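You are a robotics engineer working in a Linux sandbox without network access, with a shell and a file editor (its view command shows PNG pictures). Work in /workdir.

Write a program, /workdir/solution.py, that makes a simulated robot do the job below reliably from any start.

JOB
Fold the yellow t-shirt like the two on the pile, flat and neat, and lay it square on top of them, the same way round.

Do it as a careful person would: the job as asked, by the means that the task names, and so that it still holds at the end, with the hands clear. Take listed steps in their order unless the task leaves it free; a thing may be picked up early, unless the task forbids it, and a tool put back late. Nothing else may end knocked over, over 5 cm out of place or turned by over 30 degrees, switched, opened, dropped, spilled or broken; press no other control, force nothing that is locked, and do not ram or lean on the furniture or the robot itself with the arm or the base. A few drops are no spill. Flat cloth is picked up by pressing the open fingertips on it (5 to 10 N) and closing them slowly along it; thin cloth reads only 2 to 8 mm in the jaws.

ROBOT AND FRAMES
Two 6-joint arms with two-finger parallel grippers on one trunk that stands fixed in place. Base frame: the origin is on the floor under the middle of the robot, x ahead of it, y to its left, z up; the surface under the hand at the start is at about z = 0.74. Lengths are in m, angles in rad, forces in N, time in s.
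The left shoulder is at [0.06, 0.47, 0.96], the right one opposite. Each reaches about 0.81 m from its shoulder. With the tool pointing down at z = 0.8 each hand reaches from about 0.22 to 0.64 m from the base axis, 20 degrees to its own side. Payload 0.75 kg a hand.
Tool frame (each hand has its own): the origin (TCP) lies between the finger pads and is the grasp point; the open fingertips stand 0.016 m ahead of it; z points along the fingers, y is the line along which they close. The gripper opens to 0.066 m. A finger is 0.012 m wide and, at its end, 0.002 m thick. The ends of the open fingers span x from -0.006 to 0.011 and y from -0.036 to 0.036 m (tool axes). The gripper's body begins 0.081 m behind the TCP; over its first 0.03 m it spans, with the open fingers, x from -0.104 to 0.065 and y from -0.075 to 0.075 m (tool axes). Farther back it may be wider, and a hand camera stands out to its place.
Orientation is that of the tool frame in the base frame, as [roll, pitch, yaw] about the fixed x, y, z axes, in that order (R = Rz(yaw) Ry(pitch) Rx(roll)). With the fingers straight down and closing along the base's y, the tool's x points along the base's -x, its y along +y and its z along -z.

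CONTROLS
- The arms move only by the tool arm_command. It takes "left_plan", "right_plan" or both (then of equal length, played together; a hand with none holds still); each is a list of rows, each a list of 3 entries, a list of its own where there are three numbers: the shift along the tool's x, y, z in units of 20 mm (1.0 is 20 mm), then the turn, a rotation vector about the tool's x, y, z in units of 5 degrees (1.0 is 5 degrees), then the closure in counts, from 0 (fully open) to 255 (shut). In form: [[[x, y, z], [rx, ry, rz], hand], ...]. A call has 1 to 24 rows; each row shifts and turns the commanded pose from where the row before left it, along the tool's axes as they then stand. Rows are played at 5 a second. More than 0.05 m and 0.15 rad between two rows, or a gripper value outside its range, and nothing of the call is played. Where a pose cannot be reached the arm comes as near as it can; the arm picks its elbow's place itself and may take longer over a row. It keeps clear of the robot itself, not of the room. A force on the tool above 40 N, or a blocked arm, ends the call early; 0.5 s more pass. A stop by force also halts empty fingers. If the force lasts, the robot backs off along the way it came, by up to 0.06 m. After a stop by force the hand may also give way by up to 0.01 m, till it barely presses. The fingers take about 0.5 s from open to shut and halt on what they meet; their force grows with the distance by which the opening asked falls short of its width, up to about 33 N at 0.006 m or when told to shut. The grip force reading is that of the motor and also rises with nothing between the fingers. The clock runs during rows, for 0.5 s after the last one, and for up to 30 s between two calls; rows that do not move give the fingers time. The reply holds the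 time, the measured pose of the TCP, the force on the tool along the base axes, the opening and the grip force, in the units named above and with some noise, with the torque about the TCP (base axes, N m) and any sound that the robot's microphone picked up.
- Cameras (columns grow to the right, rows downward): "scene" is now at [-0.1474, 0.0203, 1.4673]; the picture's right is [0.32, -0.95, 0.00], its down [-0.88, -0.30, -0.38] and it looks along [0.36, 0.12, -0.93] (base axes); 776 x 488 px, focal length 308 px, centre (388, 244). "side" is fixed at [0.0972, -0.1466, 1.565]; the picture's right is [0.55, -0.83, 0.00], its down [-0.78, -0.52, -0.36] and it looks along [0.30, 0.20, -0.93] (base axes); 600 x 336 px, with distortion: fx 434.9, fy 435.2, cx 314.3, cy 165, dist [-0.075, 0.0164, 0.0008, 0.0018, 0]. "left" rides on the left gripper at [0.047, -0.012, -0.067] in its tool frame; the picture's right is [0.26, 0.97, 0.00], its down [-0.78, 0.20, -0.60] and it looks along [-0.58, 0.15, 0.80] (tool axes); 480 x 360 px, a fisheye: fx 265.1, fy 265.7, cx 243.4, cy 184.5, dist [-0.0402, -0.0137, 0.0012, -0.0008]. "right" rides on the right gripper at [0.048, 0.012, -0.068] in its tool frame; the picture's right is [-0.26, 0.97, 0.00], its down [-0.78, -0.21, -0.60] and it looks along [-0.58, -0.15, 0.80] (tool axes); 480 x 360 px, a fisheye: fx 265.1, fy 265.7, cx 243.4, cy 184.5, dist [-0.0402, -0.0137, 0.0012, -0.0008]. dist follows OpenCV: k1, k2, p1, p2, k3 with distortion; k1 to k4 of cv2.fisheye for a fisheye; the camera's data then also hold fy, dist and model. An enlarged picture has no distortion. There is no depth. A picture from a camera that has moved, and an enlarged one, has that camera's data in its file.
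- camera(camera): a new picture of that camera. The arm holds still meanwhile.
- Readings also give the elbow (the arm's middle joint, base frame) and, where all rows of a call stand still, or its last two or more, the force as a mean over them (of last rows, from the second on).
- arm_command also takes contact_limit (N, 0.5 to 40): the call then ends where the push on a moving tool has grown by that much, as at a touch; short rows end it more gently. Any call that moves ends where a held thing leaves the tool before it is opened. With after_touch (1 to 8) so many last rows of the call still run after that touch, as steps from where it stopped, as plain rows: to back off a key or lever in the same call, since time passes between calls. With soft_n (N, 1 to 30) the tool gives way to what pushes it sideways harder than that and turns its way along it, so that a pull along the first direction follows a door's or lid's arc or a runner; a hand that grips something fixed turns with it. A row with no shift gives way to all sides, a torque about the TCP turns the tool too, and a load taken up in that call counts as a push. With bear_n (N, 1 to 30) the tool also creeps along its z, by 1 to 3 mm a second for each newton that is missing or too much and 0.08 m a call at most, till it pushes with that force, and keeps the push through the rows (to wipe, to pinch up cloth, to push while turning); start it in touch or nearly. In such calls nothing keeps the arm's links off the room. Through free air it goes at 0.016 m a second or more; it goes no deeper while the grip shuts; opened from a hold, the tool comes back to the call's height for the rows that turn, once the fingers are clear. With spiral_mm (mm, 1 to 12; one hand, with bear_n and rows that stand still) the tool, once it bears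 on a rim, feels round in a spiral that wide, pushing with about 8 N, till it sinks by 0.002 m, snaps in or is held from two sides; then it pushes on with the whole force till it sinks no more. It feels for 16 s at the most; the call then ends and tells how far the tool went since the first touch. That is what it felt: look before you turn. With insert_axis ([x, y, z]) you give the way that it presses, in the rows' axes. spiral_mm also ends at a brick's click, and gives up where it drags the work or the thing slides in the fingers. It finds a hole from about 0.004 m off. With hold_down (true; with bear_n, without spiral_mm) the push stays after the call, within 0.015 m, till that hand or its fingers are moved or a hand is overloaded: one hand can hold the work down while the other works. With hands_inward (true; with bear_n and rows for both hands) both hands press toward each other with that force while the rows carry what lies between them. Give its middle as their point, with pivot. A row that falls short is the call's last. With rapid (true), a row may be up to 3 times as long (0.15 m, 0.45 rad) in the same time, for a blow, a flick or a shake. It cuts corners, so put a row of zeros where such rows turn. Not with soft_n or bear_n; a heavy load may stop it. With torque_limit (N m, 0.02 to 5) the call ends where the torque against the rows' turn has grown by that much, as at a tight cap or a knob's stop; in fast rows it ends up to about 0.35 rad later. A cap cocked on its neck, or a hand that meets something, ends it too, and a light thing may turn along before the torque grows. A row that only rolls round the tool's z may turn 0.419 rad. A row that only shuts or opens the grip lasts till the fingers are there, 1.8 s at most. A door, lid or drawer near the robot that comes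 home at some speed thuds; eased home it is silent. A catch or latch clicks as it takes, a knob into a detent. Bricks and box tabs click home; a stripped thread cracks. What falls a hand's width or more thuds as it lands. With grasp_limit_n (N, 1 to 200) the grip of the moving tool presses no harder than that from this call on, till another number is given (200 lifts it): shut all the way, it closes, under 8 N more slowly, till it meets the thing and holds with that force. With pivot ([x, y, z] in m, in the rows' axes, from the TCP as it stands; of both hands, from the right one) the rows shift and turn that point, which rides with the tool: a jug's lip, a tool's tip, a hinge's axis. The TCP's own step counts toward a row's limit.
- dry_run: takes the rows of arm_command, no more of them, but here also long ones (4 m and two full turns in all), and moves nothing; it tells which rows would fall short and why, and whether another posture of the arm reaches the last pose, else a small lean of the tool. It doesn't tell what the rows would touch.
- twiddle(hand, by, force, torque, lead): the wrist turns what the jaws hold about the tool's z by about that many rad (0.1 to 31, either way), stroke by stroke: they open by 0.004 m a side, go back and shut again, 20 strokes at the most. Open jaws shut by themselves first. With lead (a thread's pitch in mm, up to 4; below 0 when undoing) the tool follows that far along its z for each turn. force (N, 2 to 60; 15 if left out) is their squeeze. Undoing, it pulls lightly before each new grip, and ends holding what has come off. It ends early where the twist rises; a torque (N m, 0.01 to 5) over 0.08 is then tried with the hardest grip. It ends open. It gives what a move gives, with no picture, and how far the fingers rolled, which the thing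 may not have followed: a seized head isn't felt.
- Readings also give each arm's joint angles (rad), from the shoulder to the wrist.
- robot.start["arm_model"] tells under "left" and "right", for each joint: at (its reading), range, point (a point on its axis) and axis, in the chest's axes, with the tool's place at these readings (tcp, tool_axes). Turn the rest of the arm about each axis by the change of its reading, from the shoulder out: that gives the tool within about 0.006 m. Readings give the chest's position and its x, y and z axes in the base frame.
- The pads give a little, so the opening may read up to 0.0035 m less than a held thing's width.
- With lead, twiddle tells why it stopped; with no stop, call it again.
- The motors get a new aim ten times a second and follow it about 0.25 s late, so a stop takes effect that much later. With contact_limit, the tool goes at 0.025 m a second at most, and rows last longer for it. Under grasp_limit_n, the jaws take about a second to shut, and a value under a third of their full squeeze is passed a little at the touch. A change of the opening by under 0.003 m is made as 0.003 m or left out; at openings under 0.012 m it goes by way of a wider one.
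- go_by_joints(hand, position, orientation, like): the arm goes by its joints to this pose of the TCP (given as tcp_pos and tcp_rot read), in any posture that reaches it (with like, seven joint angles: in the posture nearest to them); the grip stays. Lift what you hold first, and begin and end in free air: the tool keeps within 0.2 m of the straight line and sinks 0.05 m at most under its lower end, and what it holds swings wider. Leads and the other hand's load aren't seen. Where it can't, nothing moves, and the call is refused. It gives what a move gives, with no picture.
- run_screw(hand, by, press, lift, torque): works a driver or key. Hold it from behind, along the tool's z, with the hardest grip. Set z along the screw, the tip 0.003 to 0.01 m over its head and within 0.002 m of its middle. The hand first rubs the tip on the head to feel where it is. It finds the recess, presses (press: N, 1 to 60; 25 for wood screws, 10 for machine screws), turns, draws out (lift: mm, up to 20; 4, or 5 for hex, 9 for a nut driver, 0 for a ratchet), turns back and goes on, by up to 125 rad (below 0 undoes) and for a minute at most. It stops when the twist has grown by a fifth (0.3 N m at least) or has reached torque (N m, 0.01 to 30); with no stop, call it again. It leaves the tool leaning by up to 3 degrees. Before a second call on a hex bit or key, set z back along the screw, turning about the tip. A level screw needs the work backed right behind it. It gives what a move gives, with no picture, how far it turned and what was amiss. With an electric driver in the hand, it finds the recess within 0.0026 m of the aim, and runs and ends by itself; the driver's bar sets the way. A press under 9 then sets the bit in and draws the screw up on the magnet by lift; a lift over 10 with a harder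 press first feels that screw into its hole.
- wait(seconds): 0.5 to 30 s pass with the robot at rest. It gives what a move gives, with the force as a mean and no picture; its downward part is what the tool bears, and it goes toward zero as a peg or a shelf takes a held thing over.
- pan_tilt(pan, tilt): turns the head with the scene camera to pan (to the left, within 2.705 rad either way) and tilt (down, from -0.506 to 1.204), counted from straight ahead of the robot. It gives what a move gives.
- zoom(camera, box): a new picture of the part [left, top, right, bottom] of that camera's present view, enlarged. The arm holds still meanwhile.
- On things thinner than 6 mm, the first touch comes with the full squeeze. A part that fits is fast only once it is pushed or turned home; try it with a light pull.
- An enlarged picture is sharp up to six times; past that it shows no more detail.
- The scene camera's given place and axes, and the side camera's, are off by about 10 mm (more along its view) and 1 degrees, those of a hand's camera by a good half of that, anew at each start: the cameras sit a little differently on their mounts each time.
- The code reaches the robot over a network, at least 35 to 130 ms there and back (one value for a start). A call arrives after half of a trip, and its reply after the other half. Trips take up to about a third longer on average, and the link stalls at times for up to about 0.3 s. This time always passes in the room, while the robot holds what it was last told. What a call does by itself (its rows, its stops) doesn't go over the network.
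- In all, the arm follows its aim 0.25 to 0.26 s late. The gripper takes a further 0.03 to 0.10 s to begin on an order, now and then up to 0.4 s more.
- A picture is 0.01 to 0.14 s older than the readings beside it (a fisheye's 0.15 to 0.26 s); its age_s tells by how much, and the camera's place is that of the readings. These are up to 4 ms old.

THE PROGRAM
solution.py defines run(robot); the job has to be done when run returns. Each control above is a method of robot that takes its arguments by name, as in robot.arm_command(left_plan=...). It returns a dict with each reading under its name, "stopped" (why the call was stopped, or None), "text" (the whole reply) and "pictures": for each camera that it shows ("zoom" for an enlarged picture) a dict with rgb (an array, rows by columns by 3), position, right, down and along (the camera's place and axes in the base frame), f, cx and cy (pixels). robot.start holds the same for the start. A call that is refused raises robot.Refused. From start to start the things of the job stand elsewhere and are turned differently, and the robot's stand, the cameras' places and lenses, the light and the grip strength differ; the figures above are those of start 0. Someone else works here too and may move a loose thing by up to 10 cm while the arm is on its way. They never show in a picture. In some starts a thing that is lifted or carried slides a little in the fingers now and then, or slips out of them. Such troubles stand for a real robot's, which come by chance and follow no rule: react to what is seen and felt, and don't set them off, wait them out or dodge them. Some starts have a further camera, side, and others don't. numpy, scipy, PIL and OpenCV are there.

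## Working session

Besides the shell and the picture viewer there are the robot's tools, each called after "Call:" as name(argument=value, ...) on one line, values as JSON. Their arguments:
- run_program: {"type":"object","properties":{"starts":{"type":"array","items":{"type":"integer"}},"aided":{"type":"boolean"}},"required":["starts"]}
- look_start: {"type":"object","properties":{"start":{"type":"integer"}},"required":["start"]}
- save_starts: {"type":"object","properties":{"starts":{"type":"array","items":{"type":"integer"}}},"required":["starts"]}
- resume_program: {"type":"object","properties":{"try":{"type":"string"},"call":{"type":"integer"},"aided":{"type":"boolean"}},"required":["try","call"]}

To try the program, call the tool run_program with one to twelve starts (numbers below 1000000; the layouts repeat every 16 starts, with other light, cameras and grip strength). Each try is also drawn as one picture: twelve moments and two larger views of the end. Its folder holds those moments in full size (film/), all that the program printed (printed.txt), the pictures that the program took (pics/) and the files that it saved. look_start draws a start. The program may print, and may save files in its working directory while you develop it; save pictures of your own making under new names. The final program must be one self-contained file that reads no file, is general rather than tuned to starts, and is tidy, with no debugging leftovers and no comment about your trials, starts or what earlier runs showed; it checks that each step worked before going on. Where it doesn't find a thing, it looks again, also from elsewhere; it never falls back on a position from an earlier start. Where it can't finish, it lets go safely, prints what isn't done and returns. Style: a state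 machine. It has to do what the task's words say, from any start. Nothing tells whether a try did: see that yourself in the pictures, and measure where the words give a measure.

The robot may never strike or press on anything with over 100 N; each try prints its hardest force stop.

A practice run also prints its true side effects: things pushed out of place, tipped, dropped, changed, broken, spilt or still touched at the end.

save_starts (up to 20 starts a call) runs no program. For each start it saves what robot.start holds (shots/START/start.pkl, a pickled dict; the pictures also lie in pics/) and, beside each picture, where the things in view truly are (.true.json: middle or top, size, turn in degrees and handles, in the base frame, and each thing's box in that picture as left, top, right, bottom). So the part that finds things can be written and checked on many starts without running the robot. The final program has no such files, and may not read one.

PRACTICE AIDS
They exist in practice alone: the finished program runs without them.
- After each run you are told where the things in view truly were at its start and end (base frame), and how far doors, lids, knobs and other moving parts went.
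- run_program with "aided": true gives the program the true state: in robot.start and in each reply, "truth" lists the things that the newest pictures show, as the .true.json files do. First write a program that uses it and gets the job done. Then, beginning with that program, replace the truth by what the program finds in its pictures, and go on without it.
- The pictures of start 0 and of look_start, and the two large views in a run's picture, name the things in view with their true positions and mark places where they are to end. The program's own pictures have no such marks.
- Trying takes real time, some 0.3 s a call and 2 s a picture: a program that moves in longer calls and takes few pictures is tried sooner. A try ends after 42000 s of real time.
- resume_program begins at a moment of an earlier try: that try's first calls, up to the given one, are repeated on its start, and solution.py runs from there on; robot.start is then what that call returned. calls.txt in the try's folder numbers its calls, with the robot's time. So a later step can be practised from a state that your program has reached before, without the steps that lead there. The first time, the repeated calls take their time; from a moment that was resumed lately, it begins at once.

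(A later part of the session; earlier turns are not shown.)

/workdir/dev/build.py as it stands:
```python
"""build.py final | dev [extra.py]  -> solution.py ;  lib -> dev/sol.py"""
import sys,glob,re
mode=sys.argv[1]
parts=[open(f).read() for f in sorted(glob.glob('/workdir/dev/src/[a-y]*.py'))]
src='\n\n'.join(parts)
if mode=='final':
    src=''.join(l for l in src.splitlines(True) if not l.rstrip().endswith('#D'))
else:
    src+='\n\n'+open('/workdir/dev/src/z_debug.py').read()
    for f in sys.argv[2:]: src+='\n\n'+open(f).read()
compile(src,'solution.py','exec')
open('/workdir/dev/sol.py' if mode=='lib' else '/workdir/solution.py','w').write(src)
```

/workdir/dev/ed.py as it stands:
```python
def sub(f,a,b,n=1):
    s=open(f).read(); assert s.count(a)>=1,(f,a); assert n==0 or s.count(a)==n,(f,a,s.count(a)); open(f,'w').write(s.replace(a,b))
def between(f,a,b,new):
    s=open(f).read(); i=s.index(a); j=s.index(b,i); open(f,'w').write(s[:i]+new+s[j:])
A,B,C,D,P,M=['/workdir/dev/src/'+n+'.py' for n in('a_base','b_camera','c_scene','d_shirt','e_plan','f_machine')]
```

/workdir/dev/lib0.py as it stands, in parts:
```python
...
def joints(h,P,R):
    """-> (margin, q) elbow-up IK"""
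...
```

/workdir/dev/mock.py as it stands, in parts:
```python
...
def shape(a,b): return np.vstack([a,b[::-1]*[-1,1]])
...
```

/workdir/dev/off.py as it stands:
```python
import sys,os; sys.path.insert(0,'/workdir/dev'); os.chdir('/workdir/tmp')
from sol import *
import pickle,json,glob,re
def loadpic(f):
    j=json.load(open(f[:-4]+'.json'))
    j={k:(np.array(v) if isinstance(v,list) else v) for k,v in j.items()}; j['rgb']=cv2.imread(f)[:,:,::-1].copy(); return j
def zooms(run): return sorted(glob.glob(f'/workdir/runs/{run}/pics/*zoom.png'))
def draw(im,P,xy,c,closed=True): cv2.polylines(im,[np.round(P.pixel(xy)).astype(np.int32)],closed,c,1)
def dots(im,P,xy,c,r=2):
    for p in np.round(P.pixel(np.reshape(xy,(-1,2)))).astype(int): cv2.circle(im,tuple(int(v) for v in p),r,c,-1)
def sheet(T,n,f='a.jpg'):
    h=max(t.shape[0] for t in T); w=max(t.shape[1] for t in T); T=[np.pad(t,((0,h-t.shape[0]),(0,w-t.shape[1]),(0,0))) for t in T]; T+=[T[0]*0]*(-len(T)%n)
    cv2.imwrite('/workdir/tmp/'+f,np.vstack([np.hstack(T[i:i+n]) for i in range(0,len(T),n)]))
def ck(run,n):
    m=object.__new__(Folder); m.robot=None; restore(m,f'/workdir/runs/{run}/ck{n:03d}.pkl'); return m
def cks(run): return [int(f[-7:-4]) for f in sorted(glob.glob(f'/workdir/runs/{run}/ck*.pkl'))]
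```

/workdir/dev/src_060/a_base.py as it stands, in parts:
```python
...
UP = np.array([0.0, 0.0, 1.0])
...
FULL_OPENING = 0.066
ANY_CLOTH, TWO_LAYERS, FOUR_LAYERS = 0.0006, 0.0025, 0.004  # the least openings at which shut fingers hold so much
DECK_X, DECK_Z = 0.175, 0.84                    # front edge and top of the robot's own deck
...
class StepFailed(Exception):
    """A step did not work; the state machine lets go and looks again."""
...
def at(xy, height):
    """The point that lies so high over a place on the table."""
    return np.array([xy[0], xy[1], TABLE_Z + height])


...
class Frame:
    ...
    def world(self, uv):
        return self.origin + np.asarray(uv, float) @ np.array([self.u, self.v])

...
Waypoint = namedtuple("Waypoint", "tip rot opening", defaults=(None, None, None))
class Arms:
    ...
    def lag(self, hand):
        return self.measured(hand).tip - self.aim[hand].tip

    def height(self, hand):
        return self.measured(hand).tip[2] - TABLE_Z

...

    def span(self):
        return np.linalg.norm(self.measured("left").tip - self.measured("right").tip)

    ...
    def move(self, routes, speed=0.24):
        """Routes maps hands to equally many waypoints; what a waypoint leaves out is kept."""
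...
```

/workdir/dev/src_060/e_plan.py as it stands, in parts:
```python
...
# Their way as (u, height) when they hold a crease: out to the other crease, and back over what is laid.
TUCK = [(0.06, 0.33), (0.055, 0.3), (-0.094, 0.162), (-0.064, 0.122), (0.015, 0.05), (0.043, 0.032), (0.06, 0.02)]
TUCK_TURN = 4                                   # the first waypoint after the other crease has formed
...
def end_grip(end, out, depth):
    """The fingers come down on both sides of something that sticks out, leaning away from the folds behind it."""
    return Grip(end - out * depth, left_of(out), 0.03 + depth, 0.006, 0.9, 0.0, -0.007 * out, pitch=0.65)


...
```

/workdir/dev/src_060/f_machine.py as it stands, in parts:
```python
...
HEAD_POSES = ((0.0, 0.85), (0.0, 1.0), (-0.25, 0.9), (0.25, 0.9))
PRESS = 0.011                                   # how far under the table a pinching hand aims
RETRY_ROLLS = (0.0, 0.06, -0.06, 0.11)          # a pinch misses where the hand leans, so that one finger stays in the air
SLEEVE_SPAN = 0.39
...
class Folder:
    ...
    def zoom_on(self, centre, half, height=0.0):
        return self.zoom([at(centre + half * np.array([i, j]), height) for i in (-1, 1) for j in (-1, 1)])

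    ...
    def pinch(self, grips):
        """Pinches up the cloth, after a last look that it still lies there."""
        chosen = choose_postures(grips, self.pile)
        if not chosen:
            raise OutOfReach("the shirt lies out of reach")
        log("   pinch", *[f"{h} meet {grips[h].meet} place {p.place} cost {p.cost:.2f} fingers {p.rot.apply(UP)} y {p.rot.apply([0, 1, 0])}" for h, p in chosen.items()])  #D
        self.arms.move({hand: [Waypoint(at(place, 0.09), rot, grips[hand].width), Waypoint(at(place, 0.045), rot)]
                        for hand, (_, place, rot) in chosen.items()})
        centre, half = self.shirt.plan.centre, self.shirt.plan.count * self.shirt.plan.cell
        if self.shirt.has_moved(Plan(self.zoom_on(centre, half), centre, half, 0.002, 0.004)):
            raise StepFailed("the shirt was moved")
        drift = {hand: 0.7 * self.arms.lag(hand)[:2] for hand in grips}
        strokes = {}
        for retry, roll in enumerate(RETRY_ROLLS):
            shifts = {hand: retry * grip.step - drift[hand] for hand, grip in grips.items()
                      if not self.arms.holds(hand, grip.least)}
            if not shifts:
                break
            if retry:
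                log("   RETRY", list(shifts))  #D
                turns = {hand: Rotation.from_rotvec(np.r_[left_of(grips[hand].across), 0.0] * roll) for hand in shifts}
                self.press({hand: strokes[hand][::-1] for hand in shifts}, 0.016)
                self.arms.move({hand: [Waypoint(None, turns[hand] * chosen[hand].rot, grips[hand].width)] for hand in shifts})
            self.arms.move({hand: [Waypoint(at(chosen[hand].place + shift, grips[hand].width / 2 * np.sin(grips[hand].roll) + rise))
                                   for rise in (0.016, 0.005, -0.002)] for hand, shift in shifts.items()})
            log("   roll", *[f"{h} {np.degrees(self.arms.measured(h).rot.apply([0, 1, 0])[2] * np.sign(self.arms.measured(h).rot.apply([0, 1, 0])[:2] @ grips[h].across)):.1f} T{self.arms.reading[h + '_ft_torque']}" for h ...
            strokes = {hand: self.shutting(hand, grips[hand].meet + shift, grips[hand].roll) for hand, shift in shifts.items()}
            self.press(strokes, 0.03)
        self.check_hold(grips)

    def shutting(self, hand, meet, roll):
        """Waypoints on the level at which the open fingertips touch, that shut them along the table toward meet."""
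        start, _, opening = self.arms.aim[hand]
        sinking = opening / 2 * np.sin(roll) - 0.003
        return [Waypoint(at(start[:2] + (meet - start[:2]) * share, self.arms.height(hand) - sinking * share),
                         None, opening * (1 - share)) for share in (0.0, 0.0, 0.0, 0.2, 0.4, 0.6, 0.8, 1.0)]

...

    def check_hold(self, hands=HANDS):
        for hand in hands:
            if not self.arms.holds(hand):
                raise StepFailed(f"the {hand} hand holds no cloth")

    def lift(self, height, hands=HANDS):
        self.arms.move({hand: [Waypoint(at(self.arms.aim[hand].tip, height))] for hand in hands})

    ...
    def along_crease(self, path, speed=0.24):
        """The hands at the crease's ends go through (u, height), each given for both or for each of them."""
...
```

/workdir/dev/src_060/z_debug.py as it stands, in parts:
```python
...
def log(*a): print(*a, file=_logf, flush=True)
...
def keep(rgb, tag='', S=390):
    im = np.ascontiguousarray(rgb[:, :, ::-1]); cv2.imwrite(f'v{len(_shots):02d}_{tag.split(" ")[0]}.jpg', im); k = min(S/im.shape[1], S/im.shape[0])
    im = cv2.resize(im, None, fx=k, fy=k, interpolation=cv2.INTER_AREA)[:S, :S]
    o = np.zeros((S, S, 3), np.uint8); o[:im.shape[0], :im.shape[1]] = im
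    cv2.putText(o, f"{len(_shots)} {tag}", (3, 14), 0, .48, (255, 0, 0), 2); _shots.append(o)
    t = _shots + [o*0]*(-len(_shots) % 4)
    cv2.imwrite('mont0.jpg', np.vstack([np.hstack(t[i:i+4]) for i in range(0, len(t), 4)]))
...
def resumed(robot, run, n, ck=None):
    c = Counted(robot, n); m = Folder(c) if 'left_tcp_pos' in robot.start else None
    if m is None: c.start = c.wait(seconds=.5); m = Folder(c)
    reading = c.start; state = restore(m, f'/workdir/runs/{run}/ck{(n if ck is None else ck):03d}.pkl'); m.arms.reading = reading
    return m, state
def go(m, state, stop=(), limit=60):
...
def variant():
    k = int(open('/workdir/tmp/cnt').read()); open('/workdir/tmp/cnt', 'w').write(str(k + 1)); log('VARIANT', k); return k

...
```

```bash
cd /workdir/dev; python3 - <<'EOF'
from ed import *
sub(A,'''    def span(self):''','''    def bearing(self, hand):
        """The force with which a hand bears on what is under it."""
        return self.reading[f"{hand}_ft_force"][2]

    def span(self):''')
sub(M,'''PRESS = 0.011                                   # how far under the table a pinching hand aims
''','''PRESS_FORCE, PRESS_DEPTHS = 16.0, (0.006, 0.011)  # how hard a pinching hand presses, and how far under the table it aims
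''')
between(M,'''            self.arms.move({hand: [Waypoint(at(chosen[hand].place + shift''','''            log("   roll"''','''            self.touch_down({hand: at(chosen[hand].place + shift, grips[hand].width / 2 * np.sin(grips[hand].roll))
                             for hand, shift in shifts.items()})
''')
between(M,'''    def shutting(self, hand, meet, roll):''','''    def check_hold(''','''    def touch_down(self, tips):
        """Lowers open fingers to the table in small steps, each hand until it bears on it."""
        for rises in ((0.02, 0.012, 0.007), (0.002,), (-0.002,)):
            with contextlib.suppress(StepFailed):
                self.arms.move({hand: [Waypoint(tip + rise * UP) for rise in rises] for hand, tip in tips.items()})
            tips = {hand: tip for hand, tip in tips.items() if self.arms.lag(hand)[2] < 0.009 and self.arms.bearing(hand) < 13}

    def shutting(self, hand, meet, roll):
        """Waypoints that press the touching fingertips down, the less far the stiffer the arm, and shut them toward meet."""
        start, _, opening = self.arms.aim[hand]
        depth = np.clip(PRESS_FORCE * self.arms.lag(hand)[2] / max(self.arms.bearing(hand), 1), *PRESS_DEPTHS)
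        level, sinking = self.arms.height(hand) - depth, opening / 2 * np.sin(roll) - 0.003
        log(f"   depth {hand} {depth:.4f}")  #D
        return [Waypoint(at(start[:2] + (meet - start[:2]) * share, level - sinking * share), None, opening * (1 - share))
                for share in (0.0, 0.0, 0.0, 0.2, 0.4, 0.6, 0.8, 1.0)]

    def press(self, strokes, height):
        """Plays strokes along the table, more lightly where the force gets too high, and rises."""
        for relief in (0.0, 0.003, 0.006):
            with contextlib.suppress(StepFailed):
                return self.arms.move({hand: [point._replace(tip=point.tip + relief * UP) for point in stroke]
                                       + [Waypoint(at(stroke[-1].tip, height))] for hand, stroke in strokes.items()})
        raise StepFailed("the fingers could not be pressed on the cloth")

''')
sub(P,'-0.007 * out, pitch=0.65)','-0.007 * out, pitch=0.55)')
sub(P,'TUCK = [(0.06, 0.33), (0.055, 0.3), (-0.094, 0.162), (-0.064, 0.122), (0.015, 0.05), (0.043, 0.032), (0.06, 0.02)]',
      'TUCK = [(0.06, 0.33), (0.055, 0.295), (-0.094, 0.157), (-0.064, 0.117), (0.01, 0.05), (0.038, 0.032), (0.055, 0.02)]')
sub(A,'0.0006, 0.0025, 0.004 ','0.0006, 0.0025, 0.0052 ')
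EOF
grep -h "   collar" ../runs/0{32,38,39,42,54,60}_*/log.txt | awk '{print $0}' | sed 's/.*at \[//; s/\].*//' | awk '{printf "%s ", $2}'; echo; grep -h "   collar" ../runs/060_start160/log.txt ../runs/032_start87/log.txt
cat > x_e.py <<'EOF'
def run(robot):
    k=variant(); G=globals()
    try:
        if k==0:
            m,s=resumed(robot,'060_start160',45)
            m.span=m.arms.span(); m.lift(.07)
            while m.span<.32:
                m.span=min(m.span+.025,.325); m.along_crease([(.05,.07)]); log('   span',m.arms.span(),m.span)
                if m.arms.span()<m.span-.018: break
            keep(m.zoom_on(m.spot.world([0,.2]),.22,.03).rgb,'low')
            if m.arms.span()>.3:
                m.along_crease([(0.04, 0.2), TUCK[0]]); log('   span',m.arms.span(),m.span)
                keep(m.zoom_on(m.spot.world([0,.2]),.22,.2).rgb,'high')
        if k==1:
            m,s=resumed(robot,'060_start161',12); go(m,s,('assess',),40)
        if k==2:
            m,s=resumed(robot,'060_start155',52); go(m,s,('finish',),60)
    except Exception:
        import traceback; log(traceback.format_exc())
EOF
echo 0 > ../tmp/cnt; python3 build.py lib x_par.py; timeout 300 python3 mock.py 3 2>&1 | tail -3; cd ..; python3 dev/build.py dev dev/x_par.py dev/x_e.py
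```

```text
0.075 0.095 0.187 0.135 0.068 0.09 0.114 0.09 0.069 0.084 0.114 0.082 0.179 0.088 0.169 0.18 0.17 0.183 0.169 0.169 0.169 0.078 0.086 0.092 0.108 0.095 0.106 0.096 0.082 0.075 0.098 0.1 0.125 0.085 0.079 0.111 0.086 0.081 0.082 0.069 0.058 0.098 0.123 0.125 0.109 0.097 0.122 0.092 0.091 0.097 0.096 0.073 0.06 0.11 0.101 0.193 0.165 0.165 0.165 0.165 0.165 0.165 0.165 0.164 0.126 0.083 0.077 0.114 0.092 0.136 0.072 0.083 0.081 0.105 0.063 0.082 0.068 0.11 0.121 0.09 0.052 0.093 
   collar 0.0098 at [0.007 0.09 ] [-1.     0.023]
   collar 0.0084 at [0.006 0.069] [-1.     0.021]
The shirt lies folded on the pile.
3 t=127 reach 0.0000 gap -0.001 lay_op assess hang_b stretc tuck_s check_ take_s lay_on flatte check_ finish {} [0.65 0.11] [-1.  0.]
```

```bash
cd /workdir/dev; python3 - <<'EOF'
from ed import *
sub(M,'''        depth = np.clip(PRESS_FORCE * self.arms.lag(hand)[2] / max(self.arms.bearing(hand), 1), *PRESS_DEPTHS)
''','''        depth = np.clip(PRESS_FORCE * max(self.arms.lag(hand)[2], 0.003) / max(self.arms.bearing(hand), 1), *PRESS_DEPTHS)
''')
sub(M,'PRESS_DEPTHS = 16.0,','PRESS_DEPTHS = 12.0,')
sub(M,'self.arms.bearing(hand) < 13}','self.arms.bearing(hand) < 9}')
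sub(A,'''        """The force with which a hand bears on what is under it."""
        return self.reading[f"{hand}_ft_force"][2]''','''        """The force with which a sinking hand bears on what is under it, beyond the friction in its joints."""
        return self.reading[f"{hand}_ft_force"][2] - 4.0''')
EOF
cd ..; python3 dev/build.py dev dev/x_par.py dev/x_e.py
```

```text
(no output)
```

Call:
resume_program(try="060_start160", call=45)

```text
start 160: the program ran to its end; ended at 65 s after 5 calls; force stops 1, the hardest at 57 N; side effects: child tee is still touched; picture: runs/061_start160/film.png
truly, at the start (base frame, m): yellow t-shirt middle [0.369, -0.062, 0.763], its own corners (two of the hem, then the upper outer ends) [[0.282, -0.093, 0.742], [0.359, -0.142, 0.755], [0.434, -0.143, 0.752], [0.322, 0.035, 0.741]], the middle of its top edge [0.479, -0.083, 0.755], 24% lying open; folded blue t-shirt middle [0.355, -0.246, 0.77], turned -97.0 degrees; folded red t-shirt middle [0.36, -0.241, 0.75], turned -100.0 degrees
truly, at the end (base frame, m): yellow t-shirt middle [0.47, 0.11, 0.766], its own corners (two of the hem, then the upper outer ends) [[0.29, 0.227, 0.742], [0.308, 0.064, 0.745], [0.532, -0.043, 0.747], [0.494, 0.29, 0.741]], the middle of its top edge [0.605, 0.085, 0.754], 58% lying open; folded red t-shirt middle [0.36, -0.241, 0.75], turned -100.0 degrees; folded blue t-shirt middle [0.355, -0.246, 0.77], turned -97.0 degrees
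```

Call:
resume_program(try="060_start161", call=12)

```text
start 161: the program ran to its end; ended at 35 s after 17 calls; force stops 1, the hardest at 44 N; side effects: none; picture: runs/062_start161/film.png
truly, at the start (base frame, m): yellow t-shirt middle [0.421, -0.038, 0.763], its own corners (two of the hem, then the upper outer ends) [[0.33, -0.032, 0.742], [0.38, -0.108, 0.755], [0.449, -0.139, 0.752], [0.416, 0.069, 0.741]], the middle of its top edge [0.514, -0.102, 0.755], 23% lying open; folded blue t-shirt middle [0.505, -0.319, 0.77], turned -74.0 degrees; folded red t-shirt middle [0.509, -0.309, 0.75], turned -77.0 degrees
truly, at the end (base frame, m): yellow t-shirt middle [0.492, 0.045, 0.748], its own corners (two of the hem, then the upper outer ends) [[0.298, 0.14, 0.742], [0.356, -0.117, 0.742], [0.528, -0.151, 0.748], [0.483, 0.239, 0.745]], the middle of its top edge [0.624, 0.052, 0.742], 75% lying open; folded blue t-shirt middle [0.505, -0.319, 0.77], turned -74.0 degrees; folded red t-shirt middle [0.509, -0.309, 0.75], turned -77.0 degrees
```

Call:
resume_program(try="060_start155", call=52)

```text
start 155: the program ran to its end; ended at 117 s after 30 calls; force stops 1, the hardest at 46 N; side effects: child pile was pushed out of place; picture: runs/063_start155/film.png
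truly, at the start (base frame, m): yellow t-shirt middle [0.419, 0.001, 0.763], its own corners (two of the hem, then the upper outer ends) [[0.33, 0.018, 0.742], [0.371, -0.063, 0.755], [0.435, -0.102, 0.752], [0.428, 0.108, 0.741]], the middle of its top edge [0.504, -0.073, 0.755], 24% lying open; folded blue t-shirt middle [0.34, -0.284, 0.77], turned -104.0 degrees; folded red t-shirt middle [0.344, -0.281, 0.75], turned -106.0 degrees
truly, at the end (base frame, m): yellow t-shirt middle [0.336, -0.215, 0.795], its own corners (two of the hem, then the upper outer ends) [[0.389, -0.215, 0.788], [0.361, -0.282, 0.795], [0.38, -0.225, 0.806], [0.395, -0.231, 0.791]], the middle of its top edge [0.449, -0.219, 0.782], 33% lying open; folded blue t-shirt middle [0.353, -0.223, 0.77], turned -100.0 degrees; folded red t-shirt middle [0.358, -0.225, 0.75], turned -101.0 degrees
```

```bash
cd /workdir; for d in 061_start160 062_start161 063_start155; do echo == $d; grep -v "pile ends\|  option" runs/$d/log.txt | cut -c1-230 | head -32; done; python3 -c "
import cv2,numpy as np,glob
T=[]
for f in ['runs/061_start160/v00_low.jpg']+sorted(glob.glob('runs/063_start155/v*.jpg')):
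    im=cv2.imread(f); h,w=im.shape[:2]; k=380/min(h,w); im=cv2.resize(im,None,fx=k,fy=k); h,w=im.shape[:2]; im=im[(h-380)//2:(h-380)//2+380,(w-380)//2:(w-380)//2+380].copy(); cv2.putText(im,f[-24:],(3,14),0,.5,(255,0,0),2); T.append(im)
T=[T[i] for i in (0,1,2,3,-1)]
cv2.imwrite('tmp/a.jpg',np.hstack(T))"
```

```text
== 061_start160
VARIANT 0
  . t=62.3 real=508 n=1 l:[0.572 0.075 0.788] lag[ -6   8 -22] F[ 8 -7 -6] o=4.2 r:[0.335 0.08  0.795] lag[  1  -6 -15] F[ 1  3 -6] o=4.4
  . t=63.3 real=526 n=2 l:[0.568 0.067 0.796] lag[ -5   7 -14] F[-8  8 -2] o=4.2 r:[0.316 0.054 0.799] lag[  5  -6 -11] F[ 5 16 -5] o=4.4
   span 0.2522472976319328 0.26248518536477417
  . t=64.1 real=544 n=1 l:[0.578 0.059 0.804] lag[-8 -1 -6] F[-15  13   1] o=4.2 r:[0.307 0.053 0.798] lag[  9  -7 -12] F[ 5 16 -5] o=4.4
   span 0.2706446724724789 0.2874851853647742
  . t=65.0 real=555 n=1 l:[0.586 0.055 0.804] lag[-12  -5  -6] F[-18  14   1] o=4.2 r:[0.302 0.051 0.8  ] lag[ 16  -9 -10] F[ 7 15 -5] o=4.4
   span 0.2843360924521751 0.3124851853647742
== 062_start161
VARIANT 1
STATE open_heap call=12 t=11.5 real=20
   pinch left meet [0.419 0.079] place [0.413 0.078] cost 0.28 fingers [ 0.016 -0.564 -0.825] y [1.    0.029 0.   ] right meet [ 0.467 -0.135] place [ 0.473 -0.137] cost 0.25 fingers [ 0.15   0.359 -0.921] y [-0.923  0.385  0.   ]
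  . t=14.5 real=25 n=12 l:[0.412 0.08  0.789] lag[-1  2  4] F[-8  6  4] o=40.0 r:[ 0.471 -0.139  0.788] lag[-2 -2  3] F[-8 -6  3] o=45.0
  . t=15.8 real=38 n=3 l:[0.415 0.078 0.756] lag[2 1 9] F[-8 11 16] o=41.1 r:[ 0.473 -0.137  0.748] lag[-1 -2  1] F[-8 -6  4] o=45.0
  . t=16.6 real=48 n=1 r:[ 0.474 -0.136  0.746] lag[0 0 4] F[-7 -6  6] o=45.1
  . t=17.4 real=63 n=1 r:[ 0.476 -0.135  0.746] lag[2 1 8] F[-8 -6 11] o=45.1
   roll left -0.1 T[0.24, 0.37, -0.35] right -0.1 T[-0.13, 0.41, 0.17]
   depth left 0.0091
   depth right 0.0110
  . t=19.5 real=114 n=9 l:[0.41  0.075 0.755] lag[-10  -3 -15] F[1 0 1] o=2.6 r:[ 0.476 -0.128  0.746] lag[  7   5 -24] F[-1 -1  4] o=2.7
   TEXT ['time_s: 19.5', 'stops so far: 1, the hardest at 44 N', 'stopped in row 8 (left hand): the force on the tool passed its limit at 44 N (the readings are from after the stop); the commanded pose is now the measured one']
  . t=21.9 real=149 n=9 l:[0.415 0.079 0.758] lag[ -5   1 -12] F[ 3 -3 -7] o=2.0 r:[ 0.468 -0.133  0.762] lag[ 0  0 -8] F[10  6 -8] o=2.6
STATE spread call=19 t=21.9 real=149
   spot [0.53 0.06] [0.985 0.174]
  . t=23.6 real=182 n=3 l:[0.416 0.08  0.857] lag[ -3   3 -13] F[ 3 -2 -8] o=2.0 r:[ 0.465 -0.136  0.857] lag[ -4  -3 -13] F[ 1  1 -7] o=2.6
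  . t=25.4 real=228 n=6 l:[0.262 0.136 1.071] lag[-1  1 -9] F[ 1  0 -5] o=2.0 r:[ 0.306 -0.1    1.069] lag[  1   2 -11] F[ 1  1 -5] o=2.6
  . t=26.2 real=234 n=1 l:[0.259 0.148 1.076] lag[-1 -2 -4] F[ 6 -9  4] o=2.0 r:[ 0.31  -0.113  1.075] lag[ 3  4 -5] F[8 9 4] o=2.6
  . t=26.9 real=239 n=1 l:[0.257 0.163 1.077] lag[-1 -1 -3] F[ 5 -8  3] o=2.0 r:[ 0.312 -0.128  1.075] lag[ 2  3 -5] F[ 9 10  4] o=2.6
  . t=27.7 real=244 n=1 l:[0.255 0.178 1.078] lag[ 0 -1 -2] F[ 5 -7  3] o=2.0 r:[ 0.314 -0.143  1.076] lag[ 2  3 -4] F[ 8 10  4] o=2.6
  . t=28.4 real=249 n=1 l:[0.251 0.192 1.079] lag[-2 -2 -1] F[ 5 -8  3] o=2.0 r:[ 0.318 -0.157  1.077] lag[ 3  3 -3] F[8 9 3] o=2.6
  . t=29.2 real=255 n=1 l:[0.249 0.207 1.079] lag[-1 -1 -1] F[ 5 -8  4] o=2.0 r:[ 0.32  -0.172  1.078] lag[ 2  3 -2] F[8 8 4] o=2.6
   span 0.3862676427597067 0.39
STATE lay_open call=27 t=29.2 real=256
  . t=33.6 real=320 n=19 l:[0.464 0.245 0.764] lag[3 0 4] F[ 3 -1  3] o=2.0 r:[ 0.527 -0.141  0.749] lag[ -2  -3 -11] F[16  9 -7] o=2.6
  . t=35.4 real=341 n=6 l:[0.45  0.271 0.83 ] lag[ -7   0 -10] F[ 0 -1 -7] o=22.0 r:[ 0.529 -0.165  0.826] lag[ -4  -2 -14] F[ 2  1 -6] o=21.6
STATE assess call=29 t=35.4 real=341
== 063_start155
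VARIANT 2
STATE take_strip call=52 t=73.3 real=526
   pinch left meet [0.452 0.156] place [0.446 0.156] cost 0.36 fingers [-0.013 -0.479 -0.878] y [ 1.    -0.026 -0.   ] right meet [0.449 0.03 ] place [0.443 0.03 ] cost 0.37 fingers [ 0.015  0.564 -0.825] y [-1.     0.026  0.   ]
  . t=76.9 real=534 n=15 l:[0.446 0.159 0.79 ] lag[-1  3  5] F[-7  5  3] o=58.5 r:[0.445 0.025 0.787] lag[ 2 -5  2] F[-8 -8  4] o=57.7
  . t=78.4 real=549 n=3 l:[0.446 0.156 0.752] lag[-1  2  5] F[-8  4  5] o=58.5 r:[0.442 0.028 0.749] lag[ 1 -5  2] F[-9 -9  4] o=57.7
  . t=79.2 real=581 n=1 l:[0.447 0.155 0.749] lag[0 1 7] F[-7  5  7] o=58.5 r:[0.443 0.028 0.744] lag[ 1 -5  2] F[-9 -8  5] o=57.7
  . t=80.1 real=609 n=1 l:[0.449 0.153 0.748] lag[ 2 -1 10] F[-8  6 12] o=58.8 r:[0.443 0.03  0.742] lag[ 2 -4  4] F[-7 -8  6] o=58.0
   roll left -0.3 T[0.08, 0.42, -0.2] right 0.2 T[-0.13, 0.17, 0.22]
   depth left 0.0110
   depth right 0.0110
  . t=82.6 real=670 n=9 l:[0.448 0.153 0.762] lag[-4 -1 -8] F[ 9 -6 -7] o=6.2 r:[0.447 0.029 0.755] lag[ -1  -4 -15] F[11 12 -8] o=5.3
STATE lay_on_pile call=58 t=82.6 real=670
  . t=84.9 real=728 n=8 l:[0.442 0.153 0.998] lag[-10  -9 -12] F[ 1 -4 -6] o=6.2 r:[0.438 0.028 0.993] lag[-11   5 -17] F[ 1  4 -6] o=5.3
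   pile again [-0.  0.]
  . t=88.1 real=830 n=10 l:[ 0.453 -0.176  0.974] lag[-17  -8   1] F[-2 -1  2] o=6.2 r:[ 0.442 -0.302  0.977] lag[-4  3  4] F[1 2 4] o=5.3
  . t=92.0 real=948 n=15 l:[ 0.285 -0.138  0.804] lag[-5 -1 -6] F[  6 -13  -4] o=6.2 r:[ 0.266 -0.27   0.811] lag[-1  3  5] F[-3  4  5] o=5.0
  . t=94.0 real=992 n=6 l:[ 0.295 -0.089  0.877] lag[ -4   3 -13] F[  6 -10  -6] o=30.2 r:[ 0.261 -0.318  0.886] lag[ 2 -1  0] F[ 5 -1 -6] o=30.2
STATE flatten call=68 t=94.0 real=992
  . t=94.8 real=995 n=1 l:[ 0.293 -0.087  0.894] lag[ -5   5 -16] F[ 3 -4 -7] o=30.2
   by joints left [ 0.001  0.    -0.001] None [-0.482, -0.695, 0.0, 2.311, 0.283, 1.424, -1.213]
  . t=99.4 real=1008 n=8 l:[0.24  0.501 1.008] lag[ 0  1 -2] F[5 2 2] o=33.0 r:[ 0.238 -0.499  1.007] lag[-2  1 -3] F[ 2  0 -6] o=33.0
  . t=100.7 real=1015 n=2 l:[0.24  0.501 1.008] lag[ 0  1 -2] F[5 2 2] o=33.0
  . t=102.6 real=1021 n=6 r:[ 0.263 -0.266  0.903] lag[ 0 -2  3] F[ 0 -1  4] o=33.0
  . t=108.0 real=1111 n=24 r:[ 0.287 -0.147  0.849] lag[ 3 -1 -1] F[ 7  5 -6] o=31.1
  . t=112.8 real=1189 n=21 r:[ 0.27  -0.231  0.85 ] lag[ 1 -2  0] F[ 6  2 -5] o=31.1
STATE check_pile call=77 t=112.8 real=1189
  . t=114.0 real=1191 n=2 r:[ 0.268 -0.232  0.907] lag[-1 -3 -3] F[ 1  1 -7] o=31.1
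   by joints right [-0.001  0.002 -0.006] None [-0.489, -0.703, 0.0, 2.33, 0.284, 1.422, -1.22]
  . t=116.9 real=1197 n=2 l:[0.239 0.5   1.007] lag[-1  0 -3] F[2 0 0] o=33.0 r:[ 0.238 -0.498  1.004] lag[-2  2 -6] F[ 1  0 -5] o=31.1
   result size [0.025 0.018] low [-0.02   0.005] high [0.005 0.023] turn 5.0 out 0.007
   packet edges L [105. 106. 105. 103. 100.  95.  91.  89.] R [84. 87. 86. 92. 92. 89. 88. 83.] ends [[-87, -89, -87], [110, 117, 107]] print [-17. -14.]
STATE finish call=82 t=116.9 real=1200
```

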